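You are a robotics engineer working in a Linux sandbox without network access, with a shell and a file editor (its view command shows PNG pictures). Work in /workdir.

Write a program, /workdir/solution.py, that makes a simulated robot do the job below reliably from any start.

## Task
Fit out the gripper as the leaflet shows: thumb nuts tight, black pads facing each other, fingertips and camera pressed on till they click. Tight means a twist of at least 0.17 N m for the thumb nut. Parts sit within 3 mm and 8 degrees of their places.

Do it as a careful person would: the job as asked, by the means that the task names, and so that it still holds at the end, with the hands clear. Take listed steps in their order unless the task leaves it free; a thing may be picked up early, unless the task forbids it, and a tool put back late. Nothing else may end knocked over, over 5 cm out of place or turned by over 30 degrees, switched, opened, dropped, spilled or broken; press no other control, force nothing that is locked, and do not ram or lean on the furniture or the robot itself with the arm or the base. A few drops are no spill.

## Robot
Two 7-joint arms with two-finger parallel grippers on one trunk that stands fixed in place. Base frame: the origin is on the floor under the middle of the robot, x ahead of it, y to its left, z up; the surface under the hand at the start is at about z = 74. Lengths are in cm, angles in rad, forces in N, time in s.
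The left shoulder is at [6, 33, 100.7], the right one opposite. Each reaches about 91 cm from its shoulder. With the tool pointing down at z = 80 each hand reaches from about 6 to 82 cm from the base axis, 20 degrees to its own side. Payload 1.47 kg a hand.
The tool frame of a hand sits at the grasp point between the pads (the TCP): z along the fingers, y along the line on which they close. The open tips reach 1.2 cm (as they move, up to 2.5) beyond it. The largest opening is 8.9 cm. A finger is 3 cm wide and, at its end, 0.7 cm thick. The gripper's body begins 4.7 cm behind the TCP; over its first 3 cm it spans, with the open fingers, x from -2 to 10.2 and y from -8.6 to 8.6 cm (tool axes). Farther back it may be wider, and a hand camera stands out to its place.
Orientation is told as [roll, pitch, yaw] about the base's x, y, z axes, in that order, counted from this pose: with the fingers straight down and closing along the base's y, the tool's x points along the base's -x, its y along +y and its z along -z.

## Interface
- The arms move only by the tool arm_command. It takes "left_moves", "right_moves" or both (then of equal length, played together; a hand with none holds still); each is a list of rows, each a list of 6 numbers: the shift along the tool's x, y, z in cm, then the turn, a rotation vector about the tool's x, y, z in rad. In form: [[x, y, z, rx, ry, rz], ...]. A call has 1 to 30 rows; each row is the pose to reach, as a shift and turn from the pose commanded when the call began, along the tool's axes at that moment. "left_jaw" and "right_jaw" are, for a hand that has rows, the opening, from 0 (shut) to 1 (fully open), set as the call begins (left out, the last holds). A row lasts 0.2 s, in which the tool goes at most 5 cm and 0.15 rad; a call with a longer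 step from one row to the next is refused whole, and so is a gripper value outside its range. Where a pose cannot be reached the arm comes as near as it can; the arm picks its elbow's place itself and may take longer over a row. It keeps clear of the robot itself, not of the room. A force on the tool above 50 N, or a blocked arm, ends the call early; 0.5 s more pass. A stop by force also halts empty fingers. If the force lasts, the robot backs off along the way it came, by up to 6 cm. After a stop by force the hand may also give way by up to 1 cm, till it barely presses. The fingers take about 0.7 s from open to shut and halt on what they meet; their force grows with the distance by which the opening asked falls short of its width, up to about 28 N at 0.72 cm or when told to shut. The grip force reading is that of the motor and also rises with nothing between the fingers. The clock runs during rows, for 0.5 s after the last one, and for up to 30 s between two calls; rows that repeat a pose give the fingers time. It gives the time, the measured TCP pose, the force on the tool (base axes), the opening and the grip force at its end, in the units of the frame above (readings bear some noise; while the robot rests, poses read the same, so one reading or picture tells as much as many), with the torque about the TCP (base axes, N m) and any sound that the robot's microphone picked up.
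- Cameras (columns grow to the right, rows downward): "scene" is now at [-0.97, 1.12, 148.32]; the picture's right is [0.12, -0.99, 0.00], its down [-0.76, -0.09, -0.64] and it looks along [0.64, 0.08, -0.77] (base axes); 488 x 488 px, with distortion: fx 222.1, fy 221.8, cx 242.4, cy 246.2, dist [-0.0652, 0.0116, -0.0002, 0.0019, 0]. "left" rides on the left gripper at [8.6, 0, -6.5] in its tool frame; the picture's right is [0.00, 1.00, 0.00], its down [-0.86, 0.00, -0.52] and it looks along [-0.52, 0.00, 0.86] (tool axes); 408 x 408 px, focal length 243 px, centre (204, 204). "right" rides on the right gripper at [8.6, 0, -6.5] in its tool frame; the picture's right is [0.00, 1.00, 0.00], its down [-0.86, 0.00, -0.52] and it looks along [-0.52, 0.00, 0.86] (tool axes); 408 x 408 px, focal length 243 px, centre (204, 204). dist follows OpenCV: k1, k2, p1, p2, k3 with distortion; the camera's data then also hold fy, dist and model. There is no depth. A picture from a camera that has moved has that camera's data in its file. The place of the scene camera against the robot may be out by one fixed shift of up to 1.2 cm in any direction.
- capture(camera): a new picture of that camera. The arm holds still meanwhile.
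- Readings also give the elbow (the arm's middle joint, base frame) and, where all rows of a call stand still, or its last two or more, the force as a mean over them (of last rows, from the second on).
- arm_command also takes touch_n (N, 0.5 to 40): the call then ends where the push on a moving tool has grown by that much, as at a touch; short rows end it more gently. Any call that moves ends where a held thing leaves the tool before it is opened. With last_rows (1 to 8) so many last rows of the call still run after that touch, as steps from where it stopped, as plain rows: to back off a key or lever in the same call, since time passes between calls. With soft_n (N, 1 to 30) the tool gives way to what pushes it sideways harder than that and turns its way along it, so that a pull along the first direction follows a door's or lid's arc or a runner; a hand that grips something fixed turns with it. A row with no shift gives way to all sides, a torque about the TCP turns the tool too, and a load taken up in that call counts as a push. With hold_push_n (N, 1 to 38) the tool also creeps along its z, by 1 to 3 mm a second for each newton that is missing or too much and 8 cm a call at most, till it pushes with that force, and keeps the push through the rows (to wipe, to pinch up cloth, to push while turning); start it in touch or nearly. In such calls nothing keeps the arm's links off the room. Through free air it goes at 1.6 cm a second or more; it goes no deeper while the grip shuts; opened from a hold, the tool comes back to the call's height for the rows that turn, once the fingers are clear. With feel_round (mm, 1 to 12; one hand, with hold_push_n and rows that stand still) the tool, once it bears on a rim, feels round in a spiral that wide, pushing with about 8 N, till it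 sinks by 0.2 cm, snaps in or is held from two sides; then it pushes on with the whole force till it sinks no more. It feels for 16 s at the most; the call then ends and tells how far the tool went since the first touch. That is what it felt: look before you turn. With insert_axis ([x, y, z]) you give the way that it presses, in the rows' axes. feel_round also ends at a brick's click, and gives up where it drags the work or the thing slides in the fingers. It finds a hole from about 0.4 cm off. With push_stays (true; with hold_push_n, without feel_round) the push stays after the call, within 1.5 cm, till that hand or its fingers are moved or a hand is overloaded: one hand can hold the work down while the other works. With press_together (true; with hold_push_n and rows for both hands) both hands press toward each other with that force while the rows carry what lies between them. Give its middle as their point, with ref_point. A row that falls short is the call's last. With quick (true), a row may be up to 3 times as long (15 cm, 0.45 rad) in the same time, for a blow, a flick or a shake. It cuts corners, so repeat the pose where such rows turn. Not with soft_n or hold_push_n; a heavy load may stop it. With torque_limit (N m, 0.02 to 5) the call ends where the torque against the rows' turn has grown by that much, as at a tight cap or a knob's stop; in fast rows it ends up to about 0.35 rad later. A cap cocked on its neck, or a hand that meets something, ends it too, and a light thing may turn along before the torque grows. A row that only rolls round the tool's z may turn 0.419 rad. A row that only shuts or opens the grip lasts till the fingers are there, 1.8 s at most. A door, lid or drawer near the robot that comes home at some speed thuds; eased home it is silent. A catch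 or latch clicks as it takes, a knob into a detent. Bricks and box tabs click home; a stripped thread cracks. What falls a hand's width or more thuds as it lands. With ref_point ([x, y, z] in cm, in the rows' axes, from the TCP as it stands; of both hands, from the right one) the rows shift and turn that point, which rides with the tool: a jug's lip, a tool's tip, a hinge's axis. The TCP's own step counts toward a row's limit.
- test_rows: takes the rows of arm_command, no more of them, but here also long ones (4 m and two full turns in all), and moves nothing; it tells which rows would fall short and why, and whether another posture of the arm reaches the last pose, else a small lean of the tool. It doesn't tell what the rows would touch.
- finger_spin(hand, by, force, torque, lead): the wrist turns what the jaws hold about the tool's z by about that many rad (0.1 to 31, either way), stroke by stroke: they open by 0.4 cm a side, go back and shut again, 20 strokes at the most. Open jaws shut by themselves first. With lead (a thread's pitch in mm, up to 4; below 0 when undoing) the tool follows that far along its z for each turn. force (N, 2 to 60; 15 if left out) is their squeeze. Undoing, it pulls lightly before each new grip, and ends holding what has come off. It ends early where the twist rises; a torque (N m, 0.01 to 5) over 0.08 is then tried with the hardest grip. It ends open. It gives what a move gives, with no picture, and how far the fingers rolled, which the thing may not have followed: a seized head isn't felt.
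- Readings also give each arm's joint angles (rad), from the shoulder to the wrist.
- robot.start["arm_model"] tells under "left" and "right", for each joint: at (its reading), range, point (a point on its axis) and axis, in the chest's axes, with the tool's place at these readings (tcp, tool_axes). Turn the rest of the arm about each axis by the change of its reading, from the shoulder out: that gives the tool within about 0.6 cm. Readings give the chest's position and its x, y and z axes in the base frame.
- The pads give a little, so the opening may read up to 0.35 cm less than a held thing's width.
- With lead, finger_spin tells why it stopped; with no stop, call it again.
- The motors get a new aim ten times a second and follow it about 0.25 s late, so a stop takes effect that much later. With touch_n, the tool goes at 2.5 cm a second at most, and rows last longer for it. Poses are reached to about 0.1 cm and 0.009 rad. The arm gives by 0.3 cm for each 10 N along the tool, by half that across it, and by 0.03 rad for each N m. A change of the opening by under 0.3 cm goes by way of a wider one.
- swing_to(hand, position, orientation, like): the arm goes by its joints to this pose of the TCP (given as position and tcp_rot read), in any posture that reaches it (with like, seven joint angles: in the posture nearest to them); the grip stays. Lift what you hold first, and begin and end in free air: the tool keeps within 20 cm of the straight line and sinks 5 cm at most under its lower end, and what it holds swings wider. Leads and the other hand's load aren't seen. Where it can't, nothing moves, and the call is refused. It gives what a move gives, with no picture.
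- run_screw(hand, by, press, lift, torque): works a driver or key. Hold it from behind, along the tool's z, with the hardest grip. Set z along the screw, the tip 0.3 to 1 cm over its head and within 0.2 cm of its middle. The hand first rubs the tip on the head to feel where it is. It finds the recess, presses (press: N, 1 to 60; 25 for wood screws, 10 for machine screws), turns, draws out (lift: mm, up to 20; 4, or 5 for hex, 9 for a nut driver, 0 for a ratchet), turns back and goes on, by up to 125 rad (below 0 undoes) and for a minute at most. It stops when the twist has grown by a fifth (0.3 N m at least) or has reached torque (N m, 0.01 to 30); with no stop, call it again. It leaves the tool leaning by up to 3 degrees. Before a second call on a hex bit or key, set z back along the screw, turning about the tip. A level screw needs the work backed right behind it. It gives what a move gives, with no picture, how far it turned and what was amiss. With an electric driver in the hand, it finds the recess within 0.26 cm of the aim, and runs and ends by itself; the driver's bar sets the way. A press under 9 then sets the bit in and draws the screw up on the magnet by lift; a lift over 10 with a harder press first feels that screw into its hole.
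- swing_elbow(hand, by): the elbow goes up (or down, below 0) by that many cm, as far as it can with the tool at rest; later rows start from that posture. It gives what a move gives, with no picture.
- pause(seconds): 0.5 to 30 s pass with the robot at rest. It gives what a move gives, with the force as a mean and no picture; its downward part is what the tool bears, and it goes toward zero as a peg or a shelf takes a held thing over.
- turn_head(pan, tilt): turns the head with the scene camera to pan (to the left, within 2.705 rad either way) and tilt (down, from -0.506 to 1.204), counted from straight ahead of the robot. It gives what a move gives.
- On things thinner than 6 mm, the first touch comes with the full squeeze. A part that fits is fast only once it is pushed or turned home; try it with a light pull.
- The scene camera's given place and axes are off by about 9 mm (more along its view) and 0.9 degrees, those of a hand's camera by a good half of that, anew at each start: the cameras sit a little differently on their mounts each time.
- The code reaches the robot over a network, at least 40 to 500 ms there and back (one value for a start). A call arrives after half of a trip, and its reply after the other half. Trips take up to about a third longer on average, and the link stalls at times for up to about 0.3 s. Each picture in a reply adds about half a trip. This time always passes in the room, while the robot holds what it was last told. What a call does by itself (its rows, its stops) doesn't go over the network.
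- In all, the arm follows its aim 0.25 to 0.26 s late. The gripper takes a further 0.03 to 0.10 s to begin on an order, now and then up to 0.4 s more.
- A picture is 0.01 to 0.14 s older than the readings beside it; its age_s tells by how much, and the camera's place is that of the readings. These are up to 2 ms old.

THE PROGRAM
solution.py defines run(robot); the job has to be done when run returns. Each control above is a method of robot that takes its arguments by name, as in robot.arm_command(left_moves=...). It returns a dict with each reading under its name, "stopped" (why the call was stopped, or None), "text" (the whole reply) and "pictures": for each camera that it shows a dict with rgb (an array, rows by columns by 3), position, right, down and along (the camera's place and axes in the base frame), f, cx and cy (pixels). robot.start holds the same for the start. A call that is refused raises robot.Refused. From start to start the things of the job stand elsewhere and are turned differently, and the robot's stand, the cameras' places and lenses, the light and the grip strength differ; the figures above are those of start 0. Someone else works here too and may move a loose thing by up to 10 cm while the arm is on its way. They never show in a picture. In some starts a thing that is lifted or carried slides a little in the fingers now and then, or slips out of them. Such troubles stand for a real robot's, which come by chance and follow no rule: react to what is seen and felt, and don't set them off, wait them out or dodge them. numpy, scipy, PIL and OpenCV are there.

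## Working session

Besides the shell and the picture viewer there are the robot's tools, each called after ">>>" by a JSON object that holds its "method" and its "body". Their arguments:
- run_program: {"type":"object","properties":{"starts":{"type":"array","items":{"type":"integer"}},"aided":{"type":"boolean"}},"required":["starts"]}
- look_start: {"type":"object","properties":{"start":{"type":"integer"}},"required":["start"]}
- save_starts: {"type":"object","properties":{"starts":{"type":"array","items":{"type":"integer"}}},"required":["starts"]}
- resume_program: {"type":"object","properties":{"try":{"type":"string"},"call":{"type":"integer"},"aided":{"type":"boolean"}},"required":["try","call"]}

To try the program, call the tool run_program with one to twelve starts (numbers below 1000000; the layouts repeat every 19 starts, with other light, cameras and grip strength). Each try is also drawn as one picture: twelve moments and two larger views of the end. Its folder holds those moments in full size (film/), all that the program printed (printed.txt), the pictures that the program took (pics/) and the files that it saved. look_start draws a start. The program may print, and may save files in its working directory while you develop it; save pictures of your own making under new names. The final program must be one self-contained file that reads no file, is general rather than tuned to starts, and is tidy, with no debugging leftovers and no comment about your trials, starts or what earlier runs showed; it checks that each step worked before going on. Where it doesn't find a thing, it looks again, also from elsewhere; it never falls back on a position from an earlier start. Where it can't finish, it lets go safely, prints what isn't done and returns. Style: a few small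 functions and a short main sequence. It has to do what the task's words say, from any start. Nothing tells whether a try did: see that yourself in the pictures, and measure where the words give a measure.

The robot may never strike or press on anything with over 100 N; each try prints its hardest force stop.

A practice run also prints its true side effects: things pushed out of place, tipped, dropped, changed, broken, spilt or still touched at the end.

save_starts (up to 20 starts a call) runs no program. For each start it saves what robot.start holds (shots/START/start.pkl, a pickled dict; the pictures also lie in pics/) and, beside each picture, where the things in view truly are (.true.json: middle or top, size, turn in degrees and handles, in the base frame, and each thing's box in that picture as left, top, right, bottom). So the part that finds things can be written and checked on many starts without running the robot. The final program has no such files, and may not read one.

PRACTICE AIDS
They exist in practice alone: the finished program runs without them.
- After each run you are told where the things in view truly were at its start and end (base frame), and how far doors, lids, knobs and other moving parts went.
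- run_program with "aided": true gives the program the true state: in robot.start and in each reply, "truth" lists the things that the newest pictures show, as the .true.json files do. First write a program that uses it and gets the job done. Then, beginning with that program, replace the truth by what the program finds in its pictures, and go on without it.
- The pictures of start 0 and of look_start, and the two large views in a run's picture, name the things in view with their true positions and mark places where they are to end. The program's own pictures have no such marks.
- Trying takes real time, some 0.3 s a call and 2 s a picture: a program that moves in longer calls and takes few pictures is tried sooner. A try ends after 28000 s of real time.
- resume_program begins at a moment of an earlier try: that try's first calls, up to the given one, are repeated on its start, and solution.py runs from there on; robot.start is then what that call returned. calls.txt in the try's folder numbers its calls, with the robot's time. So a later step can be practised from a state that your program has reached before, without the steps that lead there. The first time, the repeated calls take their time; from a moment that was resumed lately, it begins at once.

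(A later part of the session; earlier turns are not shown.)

```bash
cd /workdir; cat src/1_geo.py src/2_parts.py src/3_arm.py
```

```text
"""Fits out the gripper on its stand: plate, body, fingers, thumb nuts, fingertips and wrist camera.

Things are found by matching their shapes to the pictures of the hand cameras. Lengths are in cm.
"""
import collections
import contextlib
import copy
import functools
import itertools

import cv2
import numpy as np
from scipy.spatial.transform import Rotation

UP = np.array([0.0, 0.0, 1.0])


class Trouble(Exception):
    """A step did not work, and may be tried again."""


class Stuck(Exception):
    """The job cannot be finished."""


# ---------------------------------------------------------------- geometry

def pose(p=(0, 0, 0), turn=(0, 0, 0)):
    """4x4 pose from a position and a rotation vector."""
    T = np.eye(4)
    T[:3, :3] = cv2.Rodrigues(np.asarray(turn, float))[0]
    T[:3, 3] = p
    return T


def flat(x, y, z, yaw=0.0):
    return pose((x, y, z), (0, 0, yaw))


def inv(T):
    return np.linalg.inv(T)


def apply(T, points):
    return np.asarray(points) @ np.swapaxes(T[..., :3, :3], -1, -2) + (T[:3, 3] if T.ndim == 2 else T[:, None, :3, 3])


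def raised(T, height):
    return pose(UP * height) @ T


def nudged(T, step):
    """The pose shifted and turned about its own origin, along the base's axes."""
    return pose(T[:3, 3] + step[:3], step[3:]) @ pose(-T[:3, 3]) @ T


def turn_of(T):
    return Rotation.from_matrix(T[:3, :3]).as_rotvec()


def yaw_of(T):
    return np.arctan2(T[1, 0], T[0, 0])


def apart(A, B):
    """Distance and angle between two poses."""
    return np.linalg.norm(A[:3, 3] - B[:3, 3]), np.linalg.norm(turn_of(A @ inv(B)))


def wrap(angle):
    return (angle + np.pi) % (2 * np.pi) - np.pi


def unit(v):
    return v / (np.linalg.norm(v, axis=-1, keepdims=True) + 1e-12)


def grid(*axes):
    return np.stack(np.meshgrid(*axes, indexing="ij"), -1).reshape(-1, len(axes))


def spaced(lo, hi, gap):
    return np.linspace(lo, hi, int(np.ceil((hi - lo) / gap)) + 1)


class Box:
    def __init__(self, x, y, z, paint=None, bevel=0.0):
        self.lo, self.hi = np.array([x, y, z], float).T
        self.paint, self.bevel = paint, bevel

    def distance(self, P):
        q = np.maximum(self.lo - P, P - self.hi)
        return np.linalg.norm(np.maximum(q, 0), axis=-1) + np.minimum(q.max(-1), 0)

    def hides(self, P, eye, shrink):
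        ray = eye - P + 1e-9
        a, b = (self.lo + shrink - P) / ray, (self.hi - shrink - P) / ray
        near, far = np.minimum(a, b).max(-1), np.maximum(a, b).min(-1)
        return (near < far) & (far > 0) & (near < 1) & (self.hi - self.lo > 2 * shrink).all()

    def skin(self, gap):
        P = grid(*[spaced(a, b, gap) for a, b in zip(self.lo, self.hi)])
        return P[self.distance(P) > -1e-6]

    def edges(self, eye, gap):
        r = self.bevel
        for k in range(3):
            i, j = (k + 1) % 3, (k + 2) % 3
            n = int((self.hi[k] - self.lo[k] - 2 * r) / gap + 0.37)
            for si, sj in itertools.product((-1, 1), repeat=2):
                corner = np.zeros(3)
                corner[i] = self.hi[i] if si > 0 else self.lo[i]
                corner[j] = self.hi[j] if sj > 0 else self.lo[j]
                facing = int(si * (eye[i] - corner[i]) > 0) + int(sj * (eye[j] - corner[j]) > 0)
                if n < 1 or facing == 0 or (facing == 2 and r > 0.15):
                    continue
                out, side = np.zeros((2, 3))
                out[[i, j]] = si, sj
                side[[i, j]] = (si, sj) if facing == 2 else (corner[j] - eye[j], eye[i] - corner[i])
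                P = np.tile(corner + r * (unit(side) * np.sign(side @ out) - out), (n, 1))
                P[:, k] = self.lo[k] + r + (np.arange(n) + 0.5) / n * (self.hi[k] - self.lo[k] - 2 * r)
                yield P, np.tile(np.eye(3)[k], (n, 1))


class Rod:
    """Upright cylinder; with no height it is a ring on a face."""

    def __init__(self, x, y, r, z, paint=None, bevel=0.0):
        self.lo, self.hi = np.array([x - r, y - r, z[0]], float), np.array([x + r, y + r, z[1]], float)
        self.xy, self.r, self.paint, self.bevel = np.array([x, y], float), r, paint, bevel

    def distance(self, P):
        q = np.stack([np.linalg.norm(P[..., :2] - self.xy, axis=-1) - self.r,
                      np.maximum(self.lo[2] - P[..., 2], P[..., 2] - self.hi[2])], -1)
        return np.linalg.norm(np.maximum(q, 0), axis=-1) + np.minimum(q.max(-1), 0)

    def hides(self, P, eye, shrink):
        ray = eye - P + 1e-9
        a, b = (self.lo[2] + shrink - P[:, 2]) / ray[:, 2], (self.hi[2] - shrink - P[:, 2]) / ray[:, 2]
        near, far = np.maximum(np.minimum(a, b), 0), np.minimum(np.maximum(a, b), 1)
        off = P[:, :2] - self.xy
        t = np.clip(-(off * ray[:, :2]).sum(1) / (ray[:, :2] ** 2).sum(1), near, far)
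        miss = np.linalg.norm(off + t[:, None] * ray[:, :2], axis=1)
        return (near < far) & (miss < self.r - shrink) & (self.hi[2] - self.lo[2] > 2 * shrink)

    def skin(self, gap):
        r, a, z = grid(spaced(0, self.r, gap)[1:], spaced(0, 2 * np.pi, min(1.6, gap / self.r))[1:],
                       spaced(self.lo[2], self.hi[2], gap)).T
        P = np.c_[self.xy[0] + r * np.cos(a), self.xy[1] + r * np.sin(a), z]
        return P[self.distance(P) > -1e-6]

    def edges(self, eye, gap):
        n = max(6, int(2 * np.pi * self.r / gap))
        a = np.arange(n) * 2 * np.pi / n
        out = np.c_[np.cos(a), np.sin(a), np.zeros(n)]
        along = np.c_[-np.sin(a), np.cos(a), np.zeros(n)]
        height = self.hi[2] - self.lo[2]
        for z, up in [(self.hi[2], 1), (self.lo[2], -1)][:2 if height else 1]:
            P = np.r_[self.xy, z] + self.r * out
            if self.bevel:
                both = out + UP * up
                side = unit(np.cross(along, eye - P))
                side *= np.sign((side * both).sum(1))[:, None]
                crease = (((eye - P) * out).sum(1) > 0) & (up * (eye[2] - z) > 0)
                side[crease] = unit(both[crease])
                P += self.bevel * (side - both)
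            yield P, along
        n = int((height - 2 * self.bevel) / gap + 0.37)
        away = eye[:2] - self.xy
        if n > 0 and np.linalg.norm(away) > self.r:
            for sign in (-1, 1):
                a = np.arctan2(away[1], away[0]) + sign * np.arccos(self.r / np.linalg.norm(away))
                P = np.tile(np.r_[self.xy + self.r * np.array([np.cos(a), np.sin(a)]), 0], (n, 1))
                P[:, 2] = self.lo[2] + self.bevel + (np.arange(n) + 0.5) / n * (height - 2 * self.bevel)
                yield P, np.tile(UP, (n, 1))


def hidden(solids, P, eye, margin=None):
    out = np.zeros(len(P), bool)
    for s in solids:
        out |= s.hides(P, eye, 0.02 + 0.45 * s.bevel if margin is None else -margin)
    return out


# ---------------------------------------------------------------- the things of the job

QUARTER = np.pi / 2


class Kind:
    """The shape of a thing, standing upright on z = 0, and how it is held and fitted.

    marks, sockets: outlines on its upper faces and on its underside; symmetry: equal looks per full turn;
    grips: (middle, axis along which the jaws close, width, cost); engage: how far it sinks over its pins;
    sides, backs: quarter turns about x and y in which it can lie, and from which one or two moves right it;
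    steady: the tilt from which it settles by itself.
    """

    def __init__(self, name, solids, marks=(), sockets=(), symmetry=1, grips=(), engage=0.0,
                 upright=(0, 0), sides=(), backs=(), steady=0.25):
        self.name, self.solids, self.marks, self.sockets = name, solids, list(marks), list(sockets)
        self.grips, self.engage, self.steady = grips, engage, steady
        self.twins = np.array([flat(0, 0, 0, 2 * np.pi * k / symmetry) for k in range(symmetry)])
        lo, hi = np.min([s.lo for s in solids], 0), np.max([s.hi for s in solids], 0)
        self.bounds = Box(*zip(lo, hi))
        self.middle, self.radius = (lo + hi) / 2, np.linalg.norm(hi - lo) / 2
        self.skin = np.vstack([s.skin(max(0.7, self.radius / 8)) for s in solids])
        turns = [pose(turn=(x * QUARTER, y * QUARTER, 0)) for x, y in (upright, *sides, *backs)]
        self.rests = np.array([self.resting(T) for T in turns])
        self.moves = np.array([0] + [1] * len(sides) + [2] * len(backs))

    def lowest(self, T):
        return apply(T, self.skin)[:, 2].min()

    def resting(self, T):
        """The thing turned like this, with its middle over the origin and its lowest point at z = 0."""
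        return pose(-np.r_[apply(T, self.middle)[:2], self.lowest(T)]) @ T

    def nearest_rest(self, T):
        """The number of the rest that is nearest to this pose, and that rest as this pose would come to it."""
        rests = self.rests[:, None] @ self.twins
        k, twin = np.unravel_index((rests[..., 2, :3] @ T[2, :3]).argmax(), rests.shape[:2])
        return k, rests[k, twin]

    def settled(self, T, floor):
        rest = self.nearest_rest(T)[1]
        return flat(*apply(T, self.middle)[:2], floor, yaw_of(T @ inv(rest))) @ rest

    def moves_to_right(self, T):
        return self.moves[self.nearest_rest(T)[0]]

    def turned(self, poses, T):
        """The angles between these poses and T, leaving out turns that change nothing."""
        traces = np.einsum("...ij,kij->...k", poses[..., :3, :3], (T @ self.twins)[:, :3, :3])
        return np.arccos(np.clip((traces.max(-1) - 1) / 2, -1, 1))

    def distance(self, P):
        return np.min([s.distance(P) for s in self.solids], 0)

    def spots(self):
        """Points spread evenly over the painted faces, the faces' normals and their paints."""
        P = np.random.default_rng(0).uniform(self.bounds.lo - 0.1, self.bounds.hi + 0.1, (200000, 3))
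        P = P[np.abs(self.distance(P) - 0.05) < 0.05]
        paints = np.array([s.paint or "" for s in self.solids])[np.argmin([s.distance(P) for s in self.solids], 0)]
        P, paints = P[paints != ""][:400], paints[paints != ""][:400]
        normals = unit(np.stack([self.distance(P + d) - self.distance(P - d) for d in 0.001 * np.eye(3)], 1))
        return P - 0.07 * normals, normals, paints

    def outline(self, eye, gap):
        """Points on the edges that can be seen from the eye, and the edges' directions."""
        points, tangents = [np.zeros((0, 3))], [np.zeros((0, 3))]
        for s in [s for s in self.solids if s.paint] + self.marks + (self.sockets if eye[2] < -2 else []):
            found = list(s.edges(eye, gap))
            if found:
                P, D = np.vstack([f[0] for f in found]), np.vstack([f[1] for f in found])
                free = np.ones(len(P), bool)
                for other in self.solids:
                    if other is not s and s.paint and other.paint == s.paint:
                        free &= other.distance(P) > 0.03 + s.bevel
                points.append(P[free])
                tangents.append(D[free])
        P, D = np.vstack(points), np.vstack(tangents)
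        keep = ~hidden(self.solids, P, eye)
        return P[keep], D[keep]


class Thing:
    def __init__(self, kind, T, fixed=False):
        self.kind, self.T, self.fixed, self.shifted = kind, T, fixed, False

    @property
    def middle(self):
        return apply(self.T, self.kind.middle)


def both_sides(make):
    return [solid for s in (-1, 1) for solid in make(s)]


STAND = Kind("stand",
             [Box((-9.49, 4.98), (-8.99, 8.99), (0, 0.92), "slate"), Rod(0, 0, 3.6, (0.9, 1.58), "steel"),
              Rod(0, 0, 2.4, (1.58, 3)), Rod(0, 0, 3.16, (3, 4), "steel", 0.1),
              Rod(-6.6, 0, 0.9, (0.9, 4), "steel", 0.1)]
             + both_sides(lambda s: [Rod(0, 1.7 * s, 0.39, (3.7, 6.1), "steel", 0.2)]))
LEAFLET = Kind("leaflet", [Box((0, 0.1), (-21, 21), (0, 30.3), "paper"), Box((0.1, 0.4), (-21, 21), (0, 30.3)),
                           Box((0.3, 7), (-20.5, 20.5), (6, 30)), Box((7, 16), (-20.5, 20.5), (10, 20))],
               upright=(0, 1 / 3))
WALL = Kind("wall", [Box((-150, 150), (-20, 0), (-80, 120))])
REST = Kind("plate rest",
            [Box((-2.9, 2.9), (-0.8, 0.8), (0, 0.6), "wood")]
            + both_sides(lambda s: [Box(sorted((2.9 * s, 4.1 * s)), (-4, 4), (0, 1.4), "wood")]), symmetry=2)
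PLATE = Kind("camera plate",
             [Box((-8.8, 2.8), (-2.8, 2.8), (0, 0.69), "red"),
              Box((-7.17, -6.03), (-0.57, 0.57), (0.4, 1.62), "steel", 0.09)],
             marks=both_sides(lambda s: [Rod(0, 1.7 * s, 0.42, (0.69, 0.69))]),
             sockets=both_sides(lambda s: [Rod(0, 1.7 * s, 0.42, (0, 0))]),
             grips=[((x, 0, 0.5), 1, 5.6, cost) for x, cost in ((-1.5, 0), (0, 0.3), (-3, 0.5), (-5, 2), (-7, 4))],
             engage=2.1, sides=[(0, 1.933)], steady=1.1)
BODY = Kind("gripper body",
            [Box((-2.47, 2.47), (-7.97, 7.97), (1.75, 5.7), "blue", 0.42), Box((-2.3, 2.3), (-3, 3), (0, 1.75)),
             Box((-0.62, 0.62), (-3, 3), (5, 6.2), "steel")]
            + both_sides(lambda s: [Box((-1.4, 1.4), sorted((2.41 * s, 7.5 * s)), (5.3, 6.7), "black", 0.06),
                                    Rod(0, 3.7 * s, 0.3, (6.3, 7.7), "steel", 0.15),
                                    Rod(0, 6.3 * s, 0.29, (6.3, 8.33), "steel", 0.15)]),
            symmetry=2, grips=[((0, 0, 4.2), 0, 5.0, 0), ((0, 0, 3.25), 2, 6.45, 2)],
            engage=1.4, sides=[(1, 0)], backs=[(0, 1)], steady=0.05)
FINGER = Kind("gripper finger",
              [Box((-3.11, 2.2), (-1.1, 1.1), (0, 0.79), "steel", 0.03),
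               Box((1.93, 3.08), (-1.1, 1.1), (0, 5.87), "steel", 0.03),
               Box((2.22, 2.78), (-0.7, 0.7), (5.6, 7.31), "steel", 0.07)],
              marks=[Rod(x, 0, 0.305, (0.79, 0.79)) for x in (0.7, -1.9)],
              grips=[((2.5, 0, 4.6), 0, 1.2, 0), ((2.5, 0, 3.0), 1, 2.2, 3), ((2.5, 0, 4.6), 1, 2.2, 4),
                     ((-1, 0, 0.4), 2, 0.8, 4)],
              engage=1.6, sides=[(1, 0), (-1, 0), (0, 1), (0, -1.436)], steady=0.15)
NUT = Kind("thumb nut", [Rod(0, 0, 1.2, (0.45, 1.41), "brass", 0.08), Rod(0, 0, 0.75, (0, 0.45))],
           marks=[Rod(0, 0, 0.28, (1.41, 1.41))], sockets=[Rod(0, 0, 0.75, (0, 0.45)), Rod(0, 0, 0.28, (0, 0))],
           symmetry=24, grips=[((0, 0, 0.95), 1, 2.4, 0), ((0, 0, 0.7), 2, 1.4, 2)],
           engage=0.8, sides=[(0, 1)], backs=[(2, 0)], steady=0.35)
TIP = Kind("fingertip",
           [Box((-0.81, 0.81), (-1.29, 1.29), (0, 2.81), "orange", 0.09),
            Box((0.6, 1.08), (-1.19, 1.19), (0.37, 2.72), "black", 0.07)],
           sockets=[Box((-0.33, 0.33), (-0.75, 0.75), (0, 0))],
           grips=[((0, 0, 1.8), 1, 2.6, 0), ((0.15, 0, 1.8), 0, 1.9, 0.5), ((0, 0, 1.4), 2, 2.8, 2)],
           engage=1.4, sides=[(1, 0), (-1, 0), (0, 1), (0, -1)], backs=[(2, 0)])
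CAMERA = Kind("wrist camera",
              [Box((-1.5, 1.5), (-2.2, 2.2), (0, 2.85), "shell", 0.28),
               Box((-1.13, 1.13), (-1.93, 1.93), (2.7, 2.86), "black")],
              sockets=[Box((-0.6, 0.6), (-0.6, 0.6), (0, 0))],
              symmetry=2, grips=[((0, 0, 1.7), 1, 4.4, 0), ((0, 0, 1.7), 0, 3.0, 0), ((0, 0, 1.4), 2, 2.85, 2)],
              engage=0.9, sides=[(1, 0), (0, 1)], backs=[(2, 0)])


# ---------------------------------------------------------------- the arm and its hand

DOWN = np.diag([-1.0, 1.0, -1.0, 1.0])
OPEN = 8.89
UPPER_ARM, FOREARM, FOREARM_BEND = 29.77, 35.12, 0.2226
WRIST_OFFSET, WRIST_LENGTH, ROLL_LIMIT = 7.6, 24.7, 2.8
MOUNT = np.array([[0, -0.8567, -0.5158, 8.6], [1, 0, 0, 0], [0, -0.5158, 0.8567, -6.5], [0, 0, 0, 1]])
PALM = [Box((-2.2, 2.4), (-5.1, 5.1), (-9, -4.7)), Box((-3.6, 3.6), (-5, 5), (-15.5, -9)),
        Box((-5.8, -3), (-1.8, 1.8), (-12.3, -8.2)), Box((7.6, 11.3), (-1.5, 1.5), (-10.2, -6.4)),
        Box((3, 8), (-0.7, 0.7), (-13, -8.7)), Rod(0, 0, 5.4, (-19, -15.5)), Rod(0, 0, 4, (-30, -19))]
PALM_SKIN = np.vstack([s.skin(gap) for s, gap in zip(PALM, (1.3, 1.9, 1.3, 1.3, 1.7, 2.7, 4))])
PALM_CORNERS = np.vstack([s.skin(12) for s in PALM])


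def finger_end(width):
    """How far the fingers reach beyond the TCP at this opening."""
    return 5.5 * np.sqrt(1 - ((width / 2 - 0.9) / 5.5) ** 2) - 2.99


def jaw_solids(width):
    end, w = finger_end(width), width / 2
    steps = [(0.85, 0, 2), (1.3, 2, 4), (2.6, 4, 5), (3.6, 5, 8)]
    return both_sides(lambda s: [Box((-1.6, 1.6), sorted((s * w, s * (w + t))), (end - b, end - a))
                                 for t, a, b in steps]) + [Box((-2, 2.5), (-8.6, 8.6), (-14, -4.7))]


def hand_skin(width):
    """Points on the hand, in the tool frame, and the berth that each of them needs."""
    back = np.array([0, 0.5, 1, 1.5, 2, 2.6, 3.2, 3.9, 4.6, 5.4, 6.2, 7.2])
    thick = np.interp(back, [0, 4, 6.2, 7.2], [0.72, 2.0, 3.3, 5.1])
    P = np.array([(x, s * min(width / 2 + k * t, 8.6), finger_end(width) - d) for d, t in zip(back, thick)
                  for x in np.linspace(-1.55, 1.55, 6 if d < 2 else 4) for k in (0, 1) for s in (-1, 1)])
    berth = np.r_[0.1 + 0.05 * (finger_end(width) - P[:, 2]), np.interp(-PALM_SKIN[:, 2], [5, 30], [0.7, 2])]
    return np.vstack([P, PALM_SKIN]), berth


def tool_pose(p, spin, lean=(0, 0)):
    """Tool pointing down, spun about the vertical, then leant by a level rotation vector."""
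    return pose(p, (*lean, 0)) @ pose(turn=(0, 0, spin)) @ DOWN


def spin_and_lean(T):
    axis = np.cross(-UP, T[:3, 2])
    lean = unit(axis) * np.arctan2(np.linalg.norm(axis), -T[2, 2])
    return yaw_of(pose(turn=-lean) @ T @ DOWN), lean[:2]


class Hand:
    """One arm: its readings, its kinematics and the calls that move it."""

    def __init__(self, robot, name):
        self.robot, self.name, self.model = robot, name, robot.start["arm_model"][name]
        self.side = 1 if name == "left" else -1
        self.shoulder, self.home = np.array([6, 33 * self.side, 100.7]), (35, 33 * self.side, 102)
        self.mount, self.offsets = MOUNT, []
        self.held = self.hold = self.grip = self.table_tint = None
        self.read(robot.start)
        self.aim = self.at

    def read(self, reply):
        self.reply = reply
        turn = Rotation.from_euler("xyz", reply[self.name + "_tcp_rot"]).as_rotvec()
        self.at = pose(reply[self.name + "_position"], turn) @ DOWN
        self.width = reply[self.name + "_gripper_width"]
        self.force = np.array(reply[self.name + "_force"])
        self.joints = np.array(reply[self.name + "_joint angles"])
        self.roll = self.side * self.joints[6]

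    def posture(self, T):
        """For tool poses, with the elbow up: the reach to spare, the last joint's angle, the forearm's ends."""
        axis = T[..., :3, 2]
        root = T[..., :3, 3] - WRIST_LENGTH * axis - self.shoulder
        fore = unit(root * [1, 1, 0])
        for _ in range(4):
            out = unit(fore - (fore * axis).sum(-1, keepdims=True) * axis)
            wrist = root - WRIST_OFFSET * out
            span = np.linalg.norm(wrist, axis=-1)
            bend = np.arccos(np.clip((span ** 2 + FOREARM ** 2 - UPPER_ARM ** 2) / (2 * span * FOREARM), -1, 1))
            rise = (np.arcsin(wrist[..., 2] / span) - bend + FOREARM_BEND)[..., None]
            fore = unit(wrist * [1, 1, 0]) * np.cos(rise) + np.sin(rise) * UP
        roll = np.arctan2((T[..., :3, 1] * out).sum(-1), (T[..., :3, 0] * out).sum(-1))
        flex = np.abs((fore * axis).sum(-1))
        spare = np.minimum(np.minimum(UPPER_ARM + FOREARM - span, span - 24), 40 * (0.93 - flex))
        wrist = wrist + self.shoulder
        return spare, roll, wrist, wrist - FOREARM * fore + 6.5 * unit(np.cross(fore, UP))

    def strain(self, T):
        """The cost of holding these poses; infinite where the arm cannot."""
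        spare, roll, wrist, _ = self.posture(T)
        lean, across = np.arccos(np.clip(-T[..., 2, 2], -1, 1)), -self.side * wrist[..., 1]
        cost = 4 * lean + 1.5 * np.maximum(4 - spare, 0) + 2 * np.maximum(np.abs(roll) - 2, 0) + 0.2 * np.abs(roll)
        return np.where((spare > 0.8) & (np.abs(roll) < ROLL_LIMIT) & (lean < 1.3) & (across < 17), cost, np.inf)

    def line(self, A, B, step=4.0, turn_step=0.125):
        """Poses from A to B, spinning the way round that the last joint allows."""
        (spin_a, lean_a), (spin_b, lean_b) = spin_and_lean(A), spin_and_lean(B)
        roll = self.posture(B)[1] - (self.roll if A is self.aim else self.posture(A)[1])
        spin = roll + wrap(spin_b - spin_a - roll)
        turn = np.hypot(spin, np.linalg.norm(lean_b - lean_a))
        n = int(max(np.linalg.norm(B[:3, 3] - A[:3, 3]) / step, turn / turn_step)) + 1
        return [tool_pose(A[:3, 3] + t * (B[:3, 3] - A[:3, 3]), spin_a + t * spin, lean_a + t * (lean_b - lean_a))
                for t in np.arange(1, n + 1) / n]

    def send(self, poses, width=None, **options):
        """One call through these poses; tells whether it ran to its end."""
        steps = [inv(self.aim) @ T for T in poses]
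        options[self.name + "_moves"] = [np.r_[S[:3, 3], turn_of(S)].tolist() for S in steps]
        if width is not None:
            options[self.name + "_jaw"] = float(np.clip(width / OPEN, 0, 1))
        try:
            self.read(self.robot.arm_command(**options))
        except self.robot.Refused as refusal:
            raise Trouble(f"a move was refused ({refusal})") from refusal
        whole = not self.reply["stopped"] and "out of reach" not in self.reply["text"]
        off, turned = apart(self.at, poses[-1])
        astray = (off > 0.3 or turned > 0.02) and np.linalg.norm(self.force) < 2.5
        self.aim = poses[-1] if whole and not astray else self.at
        return whole

    def slide(self, T, step=2.0, **options):
        """A short straight move; tells whether it got there."""
        return self.send(self.line(self.aim, T, step)[:30], **options)

    def go(self, T, step, **options):
        """A long straight move that keeps the elbow in its place; tells whether it got there."""
        poses = self.line(self.aim, T, step)
        while poses:
            if self.steady_rows(poses) < min(len(poses), 6):
                self.tuck_elbow()
            n = max(2, self.steady_rows(poses))
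            if not self.send(poses[:n], **options):
                return False
            poses = poses[n:]
        return True

    def jacobian(self, joints):
        T, points, axes = np.eye(4), [], []
        for point, axis, turn in zip(self.model["point"], self.model["axis"], joints - self.model["at"]):
            points.append(apply(T, point))
            axes.append(T[:3, :3] @ axis)
            T = T @ pose(point, np.multiply(axis, turn)) @ inv(pose(point))
        return np.c_[np.cross(axes, apply(T, self.model["tcp"]) - np.array(points)), axes].T

    def swivel(self, joints, T):
        """How far the elbow has swung from its place: straight up, or on the right a little in from the wall."""
        wrist, elbow = (p[:2] - self.shoulder[:2] for p in self.posture(T)[2:])
        inward = np.clip((5 - elbow @ unit(wrist)) / 15, -0.4, 0.7) if self.name == "right" else 0
        return joints[2] - joints[0] + np.arctan2(wrist[1], wrist[0]) - inward

    def steady_rows(self, poses):
        """Through how many of these poses the arm can go before its elbow has wandered too far."""
        joints, last = self.joints, self.aim
        for n, T in enumerate(poses[:25]):
            twist = np.r_[T[:3, 3] - last[:3, 3], turn_of(T @ inv(last))]
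            joints, last = joints + np.linalg.pinv(self.jacobian(joints)) @ twist, T
            if abs(self.swivel(joints, T)) > 0.6:
                return n
        return n + 1

    def tuck_elbow(self):
        """Swings the elbow back to its place, a little at a time so that the tool stays where it is."""
        for _ in range(4):
            joints = self.joints
            for _ in range(25):
                step, swivel = 0.02 * np.linalg.svd(self.jacobian(joints))[2][-1], self.swivel(joints, self.aim)
                after = joints - step * np.sign((self.swivel(joints + step, self.aim) - swivel) * swivel)
                if abs(swivel) < 0.03 or abs(after[6]) > max(2.98, abs(joints[6])):
                    break
                joints = after
            if np.linalg.norm(joints - self.joints) < 0.15:
                return
            angles = Rotation.from_matrix((self.aim @ DOWN)[:3, :3]).as_euler("xyz")
            with contextlib.suppress(self.robot.Refused):
                self.read(self.robot.swing_to(hand=self.name, position=self.aim[:3, 3].tolist(),
                                              orientation=angles.tolist(), like=joints.tolist()))
                if self.reply["stopped"]:
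                    self.aim = self.at
                    raise Trouble(f"the {self.name} arm was stopped")

    def jaws(self, width):
        self.send([self.aim], width)

    def capture(self):
        """Takes a picture at rest."""
        self.send([self.aim])
        view = View(self, self.robot.capture(camera=self.name)["pictures"][self.name])
        self.offsets.append(self.at[:3, 3] - (view.given @ inv(MOUNT))[:3, 3])
        return view
```

```bash
cd /workdir; cat src/4_vision.py src/5_find.py
```

```text
# ---------------------------------------------------------------- seeing

class View:
    """A picture of a hand camera."""

    def __init__(self, hand, picture):
        self.hand, self.jaws = hand, jaw_solids(hand.width)
        self.given = pose(picture["position"], turn_of(np.array([picture[k] for k in ("right", "down", "along")]).T))
        self.f, self.centre = picture["f"], np.array([picture["cx"], picture["cy"]]) - 0.5
        rgb = picture["rgb"].astype(np.float32) / 255
        self.lab = cv2.GaussianBlur(cv2.cvtColor(rgb, cv2.COLOR_RGB2Lab) * np.float32([1, 1.5, 1.5]), (0, 0), 0.6)
        shade = np.log(cv2.GaussianBlur(rgb, (0, 0), 0.8) + 0.03)
        self.tint = np.float16(np.dstack([shade[..., 0] - shade[..., 1], shade[..., 2] - shade[..., 1], shade.mean(2)]))
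        self.glare = rgb.max(2) > 0.93
        self.locate()

    def locate(self):
        self.tool = pose(np.median(self.hand.offsets or [np.zeros(3)], 0)) @ self.given @ inv(MOUNT)
        self.camera = self.tool @ self.hand.mount
        self.eye, self.inward = self.camera[:3, 3], inv(self.camera)

    def project(self, P):
        Q = apply(self.inward, P)
        return Q[..., :2] / np.maximum(Q[..., 2:], 1e-3) * self.f + self.centre

    def shows(self, P, others=()):
        """Which points are in the picture and hidden neither by the hand nor by other things."""
        uv = self.project(P)
        seen = (uv > 5).all(1) & (uv < np.array(self.glare.shape[::-1]) - [6, 24]).all(1)
        for solids, T, margin in [(self.jaws, self.tool, 0.2)] + [(t.kind.solids, t.T, 0.04) for t in others]:
            if seen.any():
                back = inv(T)
                seen[seen] = ~hidden(solids, apply(back, P[seen]), apply(back, self.eye), margin)
        return seen

    def hull(self, uv, margin):
        mask = np.zeros(self.glare.shape, np.uint8)
        if len(uv):
            corners = cv2.convexHull(np.int32(np.clip(uv, -20000, 20000).round()))
            cv2.polylines(cv2.fillConvexPoly(mask, corners, 1), [corners], True, 1, margin)
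        return mask > 0

    def cover(self, solid, T, margin=5):
        """The pixels that a solid takes up."""
        P = apply(T, solid.skin(np.linalg.norm(solid.hi - solid.lo) / 8))
        return self.hull(self.project(P[apply(self.inward, P)[:, 2] > 1]), margin)

    def table(self):
        """The pixels of the bare table, their tint, and the pixels that lie off the table or on the jaws."""
        hand, tint = self.hand, np.float32(self.tint)
        if hand.table_tint is None:
            hand.table_tint = np.median(tint[:len(tint) // 2], (0, 1))
        jaws = np.any([self.cover(s, self.tool, 15) for s in self.jaws], 0)
        bare = (np.abs(tint - hand.table_tint)[..., :2].max(2) < 0.03) & ~jaws
        bare = cv2.erode(bare.astype(np.uint8), np.ones((7, 7))) > 0
        blind = jaws | ~self.hull(np.argwhere(bare)[:, ::-1], 3)
        return bare, np.median(tint[bare], 0) if bare.any() else hand.table_tint, blind

    def outline(self, thing, others=(), spacing=4.0):
        """The thing's visible edge points: their places, their pixels and the edges' normals in the picture."""
        gap = max(0.12, spacing * np.linalg.norm(thing.middle - self.eye) / self.f)
        P, D = thing.kind.outline(apply(inv(thing.T), self.eye), gap)
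        P, D = apply(thing.T, P), D @ thing.T[:3, :3].T
        seen = self.shows(P, in_between(others, thing, self.eye))
        P, D = P[seen], D[seen]
        uv = self.project(P)
        return P, uv, unit(self.project(P + 0.01 * D) - uv)[:, ::-1] * [1, -1]

    def nearest_edges(self, uv, normal, reach):
        """The offset along each normal to the likeliest edge, and its strength."""
        t = np.arange(-reach - 1, reach + 1.01, 0.5)
        across = uv[:, None] + t[:, None] * normal[:, None]
        profile = sum(sample(self.lab, across + a * normal[:, None, ::-1] * [-1, 1]) for a in (-1, 0, 1)) / 3
        slope = np.linalg.norm(profile[:, 2:] - profile[:, :-2], axis=2)
        peak = (slope[:, 1:-1] >= slope[:, :-2]) & (slope[:, 1:-1] > slope[:, 2:])
        merit = peak * np.sqrt(slope[:, 1:-1]) * np.exp(-(t[2:-2] / reach) ** 2)
        row, best = np.arange(len(uv)), merit.argmax(1)
        a, b, c = (slope[row, best + k] for k in range(3))
        return t[best + 2] + 0.5 * np.clip(0.5 * (a - c) / (a - 2 * b + c - 1e-9), -0.5, 0.5), b * (merit.max(1) > 0)


def sample(image, uv):
    return cv2.remap(image, uv.astype(np.float32), None, cv2.INTER_CUBIC, borderMode=cv2.BORDER_REPLICATE)


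def in_between(others, thing, eye):
    """The other things that may hide a part of this one."""
    ray = thing.middle - eye
    return [t for t in others if t is not thing and t.kind.radius + thing.kind.radius > np.linalg.norm(
        t.middle - eye - np.clip((t.middle - eye) @ ray / (ray @ ray), 0, 1) * ray)]


def edge_equations(view, thing, others, reach):
    """Rows that tie each edge offset to a step of the thing and to a step of the camera on its mount."""
    P, uv, normal = view.outline(thing, others)
    if len(P) < 4:
        return np.zeros((0, 6)), np.zeros((0, 6)), np.zeros(0), np.zeros(0)
    offset, strength = view.nearest_edges(uv, normal, reach)
    Q = apply(view.inward, P)
    slope = np.c_[normal, -(normal * Q[:, :2]).sum(1) / Q[:, 2]] * view.f / Q[:, 2:]
    world = slope @ view.camera[:3, :3].T
    return (np.c_[world, np.cross(P - thing.T[:3, 3], world)], -np.c_[slope, np.cross(Q, slope)],
            offset, np.clip((strength - 1) / 5, 0, 1))


def robust_step(J, offset, weight, reach, stiffness, gone):
    """Least squares that forgives stray edges, held to the prior from which it has already gone so far."""
    step = np.zeros(J.shape[1])
    for k in range(10):
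        w = 4 * weight / (1 + ((offset - J @ step) / ((0.15 * reach + 0.1) * max(1, 4 - k))) ** 2) ** 2
        step = np.linalg.solve(J.T @ (J * w[:, None]) + stiffness, J.T @ (w * offset) - stiffness @ gone)
    return step


def fit(thing, views, spread, others=(), axes=np.eye(3), reaches=(4, 2.5, 1.5, 1.5)):
    """Moves the thing onto its edges; spread is how far it may shift and turn along and about the axes.

    Returns the share of its outline that then lies on an edge.
    """
    frame = np.kron(np.eye(2), axes)
    stiffness, gone = frame @ np.diag(np.array(spread, float) ** -2) @ frame.T, np.zeros(6)
    for reach in reaches:
        J, _, offset, weight = map(np.concatenate, zip(*[edge_equations(v, thing, others, reach) for v in views]))
        if len(J) < 8:
            return 0.0
        step = robust_step(J, offset, weight, reach, stiffness, gone)
        thing.T, gone = nudged(thing.T, step), gone + step
    return np.sum(np.minimum(1, 2 * weight) * (np.abs(offset - J @ step) < 0.7)) / (len(J) + 5)


def calibrate(hands, stand, views):
    """Finds how each camera sits on its hand, along with the stand's place."""
    stiffness = np.diag(np.array([2, 2, 0.5, 1e-5, 1e-5, 0.1] + ([0.5] * 3 + [0.02] * 3) * len(hands)) ** -2.0)
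    gone = np.zeros(len(stiffness))
    for hand in hands:
        hand.mount = MOUNT
    for reach in (12, 10, 7, 5, 3, 2, 1.5, 1.5):
        rows = []
        for view in views:
            view.locate()
            of_stand, of_camera, offset, weight = edge_equations(view, stand, (), reach)
            rows.append((np.hstack([of_stand] + [of_camera * (h is view.hand) for h in hands]), offset, weight))
        J, offset, weight = map(np.concatenate, zip(*rows))
        step = robust_step(J, offset, weight, reach, stiffness, gone)
        stand.T, gone = nudged(stand.T, step[:6]), gone + step
        for hand, change in zip(hands, step[6:].reshape(-1, 6)):
            hand.mount = hand.mount @ pose(change[:3], change[3:])
    return np.mean(np.abs(offset - J @ step) < 0.7)


# ---------------------------------------------------------------- finding things

# log(red / green), log(blue / green) and log(brightness), less those of the table: mean and spread
PAINTS = {"table": ((0, 0, 0), (0.012, 0.014, 0.15)), "slate": ((0.08, 0.16, -0.42), (0.02, 0.025, 0.18)),
          "steel": ((0.075, 0.09, -0.1), (0.035, 0.04, 0.3)), "paper": ((0.11, 0.08, 0.3), (0.02, 0.02, 0.15)),
          "red": ((0.88, 0.06, -0.35), (0.16, 0.05, 0.25)), "blue": ((-0.13, 0.36, -0.6), (0.07, 0.1, 0.3)),
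          "black": ((0.09, 0.09, -1.15), (0.06, 0.08, 0.35)), "brass": ((0.33, -0.8, -0.58), (0.06, 0.15, 0.3)),
          "orange": ((0.73, -0.64, -0.63), (0.07, 0.16, 0.35)), "wood": ((0.3, -0.21, -0.25), (0.04, 0.06, 0.4)),
          "shell": ((0.08, 0.11, -0.35), (0.025, 0.04, 0.35))}
DARKEST = np.float32([-9, -9, -1.35])
STRANGE = -1.5  # the misfit beyond which a pixel is taken for something else
SURE, FAIR = 1.1, 0.9  # merits of a match
CELL = 0.5
ON_FLOOR = (0.6, 0.6, 0.03, 1e-5, 1e-5, 0.15)
ANYHOW = (0.6, 0.6, 0.6, 0.15, 0.15, 0.15)
FLIPS = QUARTER * np.array([(0, 0, 2), (2, 0, 0), (0, 2, 0), (1, 0, 0), (-1, 0, 0), (0, 1, 0), (0, -1, 0)])

# What is looked for: its kind, the height that it lies at, the things already known, and (view, votes) pairs
Search = collections.namedtuple("Search", "kind floor known evidence")


def misfit(tint, paint):
    mean, spread = np.float32(PAINTS[paint])
    blend = np.clip(tint @ (mean / spread ** 2) / (np.sum((mean / spread) ** 2) + 1e-6), 0.6, 1)
    return 4 * np.log1p((((tint - blend[..., None] * mean) / spread) ** 2).sum(-1) / 5) + np.log(spread).sum()


def votes_for(paints, view, known):
    """How much each pixel speaks for each paint (up to 1) or against it, beside the things already known."""
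    _, table_tint, blind = view.table
    tint = np.maximum(np.float32(view.tint) - table_tint, DARKEST)
    usual, taken = np.minimum(misfit(tint, "table"), STRANGE), np.zeros_like(blind)
    for thing in known:
        for solid in thing.kind.solids:
            mask = view.cover(solid, thing.T)
            if solid.paint in (None, "paper"):
                blind = blind | mask
            else:
                taken |= mask
                usual[mask] = np.minimum(usual[mask], misfit(tint[mask], solid.paint))
    votes = np.tanh((usual - np.array([misfit(tint, paint) for paint in paints])) / 2)
    glare = view.glare & (tint[..., 2] > 0.05) & ~taken
    for metal, least in (("steel", -0.5), ("brass", -1)):
        votes[paints == metal] = np.maximum(votes[paints == metal], np.where(glare, 0.5, least))
    votes = np.where(taken, np.maximum(votes, -0.25), votes) * ~blind
    return np.pad(np.float16(votes), ((0, 0), (1, 1), (1, 1)))


def search_for(kind, floor, known, views):
    return Search(kind, floor, known, [(view, votes_for(np.unique(kind.spots[2]), view, known)) for view in views])


def votes_at(view, votes, P, paint=0):
    u, v = np.moveaxis(np.clip(view.project(P) + 1.5, 0, np.array(votes.shape[:0:-1]) - 1).astype(int), -1, 0)
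    return np.float32(votes[paint, v, u])


def telling(kind, poses):
    """The spots' normals, and which spots show their paint: the sides of steel only mirror the table."""
    N = kind.spots[1] @ np.swapaxes(poses[..., :3, :3], -1, -2)
    return N, N[..., 2] > np.where(kind.spots[2] == "steel", 0.6, -0.6)


def likely_poses(search, centre, reach, turns):
    """Yields, for one likely place after another, the poses in which the thing best fills its colours."""
    kind, centre = search.kind, np.r_[centre[:2], search.floor]
    n, rim = int(reach / CELL), int(kind.radius / CELL) + 2
    side = np.arange(-n - rim, n + rim + 1) * CELL
    main = np.unique(kind.spots[2], return_counts=True)[1] > 0.12 * len(kind.spots[2])
    any_paint = [(view, votes[main].max(0, keepdims=True)) for view, votes in search.evidence]

    @functools.lru_cache(None)
    def layer(k):
        P = centre + grid(side, side, [(k + 0.5) * 2 * CELL])
        votes = np.array([votes_at(view, votes, P) for view, votes in any_paint])
        return (votes.sum(0) / (np.abs(votes).sum(0) + 1.5)).reshape(len(side), -1)

    def filled(T):
        P = apply(T, kind.spots[0][telling(kind, T)[1]][:70])
        cells = np.floor(P / [CELL, CELL, 2 * CELL] + [rim + 0.5, rim + 0.5, 0]).astype(int)
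        return sum(layer(k)[i:i + 2 * n + 1, j:j + 2 * n + 1] for i, j, k in cells) / len(P)

    scores, places = np.array([filled(T).ravel() for T in turns]), grid(side[rim:-rim], side[rim:-rim], [0])
    while np.isfinite(scores).any():
        near = np.flatnonzero(np.linalg.norm(places - places[scores.max(0).argmax()], axis=1) < 1 + kind.radius / 2)
        best = near[np.argsort(-scores[:, near], 1)[:, :8]]
        poses = np.repeat(turns, best.shape[1], 0)
        poses[:, :3, 3] += centre + places[best.ravel()]
        yield poses
        scores[:, near] = -np.inf


def support(search, poses):
    """For each pose, the votes on the thing's faces summed over the views, and how many were cast."""
    kind = search.kind
    P, paint = apply(poses, kind.spots[0]), np.unique(kind.spots[2], return_inverse=True)[1]
    N, counts = telling(kind, poses)
    total, cast = np.zeros((2, len(poses)))
    for view, votes in search.evidence:
        votes = np.maximum((N * unit(view.eye - P)).sum(2), 0) * counts * votes_at(view, votes, P, paint)
        total, cast = total + votes.sum(1), cast + np.abs(votes).sum(1)
    return np.array([total, cast]) / (0.4 * counts.sum(1).mean())


def breed(search, poses, spread):
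    """Breeds these poses toward the one that the colours support best."""
    rng, middle = np.random.default_rng(0), pose(search.kind.middle)
    for scale in (2, 1.5, 1.5, 1, 1, 0.7, 0.7, 0.4):
        poses = poses[np.argsort(-support(search, poses)[0])[:15]]
        young = [nudged(T @ middle, scale * rng.normal(0, spread) * rng.random()) for T in np.repeat(poses, 5, 0)]
        poses = np.concatenate([poses, young @ inv(middle)])
    return poses[support(search, poses)[0].argmax()]


def flipped(thing, turn):
    """The thing's pose after a turn about the middle of its first solid."""
    middle = (thing.kind.solids[0].lo + thing.kind.solids[0].hi) / 2
    return thing.T @ pose(middle, turn) @ pose(-middle)


def judged(search, T, spread):
    """Fits the thing from this pose on; gives its merit, by edges, colours and likelihood, and the thing."""
    thing = Thing(search.kind, T)
    edges = fit(thing, [view for view, _ in search.evidence], spread, search.known, reaches=(6, 4, 2.5, 1.5, 1.5))
    votes, cast = support(search, thing.T[None])[:, 0]
    sunk = max(0, search.floor - thing.kind.lowest(thing.T) - 0.1)
    unlikely = 0.12 * (spread is ANYHOW) + sunk + 0.015 * thing.kind.moves_to_right(thing.T)
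    return edges + 0.7 * votes / (cast + 0.5) - unlikely, thing


def best_of(matches):
    return max(matches, key=lambda match: match[0], default=(0.0, None))


def best_at(search, poses, flips):
    """The best match among the turns that are likely at one place, and among those that look much like it."""
    kind, middle = search.kind, apply(poses[0], search.kind.middle)
    evidence = [e for e in search.evidence if e[0].shows(apply(poses[0], kind.spots[0][:30]), search.known).any()]
    search = search._replace(evidence=sorted(evidence, key=lambda e: np.linalg.norm(e[0].eye - middle))[:9])
    scores, matches = support(search, poses)[0], []
    least = max(0.6 * scores.max(), 0.1)
    while scores.max() > least and len(matches) < 8 and best_of(matches)[0] < 1.35:
        alike = kind.turned(poses, poses[scores.argmax()]) < 0.7
        scores[alike] = 0
        matches += [judged(search, breed(search, poses[alike], spread), spread)
                    for spread in ((ON_FLOOR, ANYHOW) if kind.grips else (ON_FLOOR,))]
    seen = []
    while best_of(matches)[0] > 0.3 and best_of(matches)[1] not in seen and len(seen) < 3:
        seen.append(best_of(matches)[1])
        for T in [flipped(seen[-1], turn) for turn in flips]:
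            matches.append(judged(search, kind.settled(T, search.floor), ON_FLOOR))
            matches += [judged(search, T, ANYHOW)] if kind.grips else []
    return best_of(matches)


def find(search, centre, reach, fallen=False):
    """The best match round a point: its merit, and the thing or None."""
    kind, matches = search.kind, []
    yaws = np.radians(np.arange(-45, 46, 9) if kind is LEAFLET else np.arange(0, 360, 15))
    turns = np.array([flat(0, 0, 0, yaw) @ rest for rest in kind.rests[:None if fallen else 1] for yaw in yaws])
    flips = FLIPS if fallen and kind.grips else FLIPS[:kind in (STAND, PLATE, TIP)]
    for poses in itertools.islice(likely_poses(search, centre, reach, turns), 6):
        matches.append(best_at(search, poses, flips))
        if matches[-1][0] > SURE:
            break
    return best_of(matches)


def refit(search, T):
    """The best match at a known place, with the thing flat on the floor or else as it was."""
    return best_of([judged(search, search.kind.settled(T, search.floor), ON_FLOOR), judged(search, T, ANYHOW)])


def table_outline(views, height):
    """The corners of the piece of the table that these pictures show."""
    side = np.arange(-120, 120.0)
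    P = grid(side[120:], side, [height])
    votes = np.array([votes_at(view, np.pad(view.table[0], 1)[None], P) for view in views])
    return cv2.convexHull(np.float32(P[votes.any(0), :2]))[:, 0]
```

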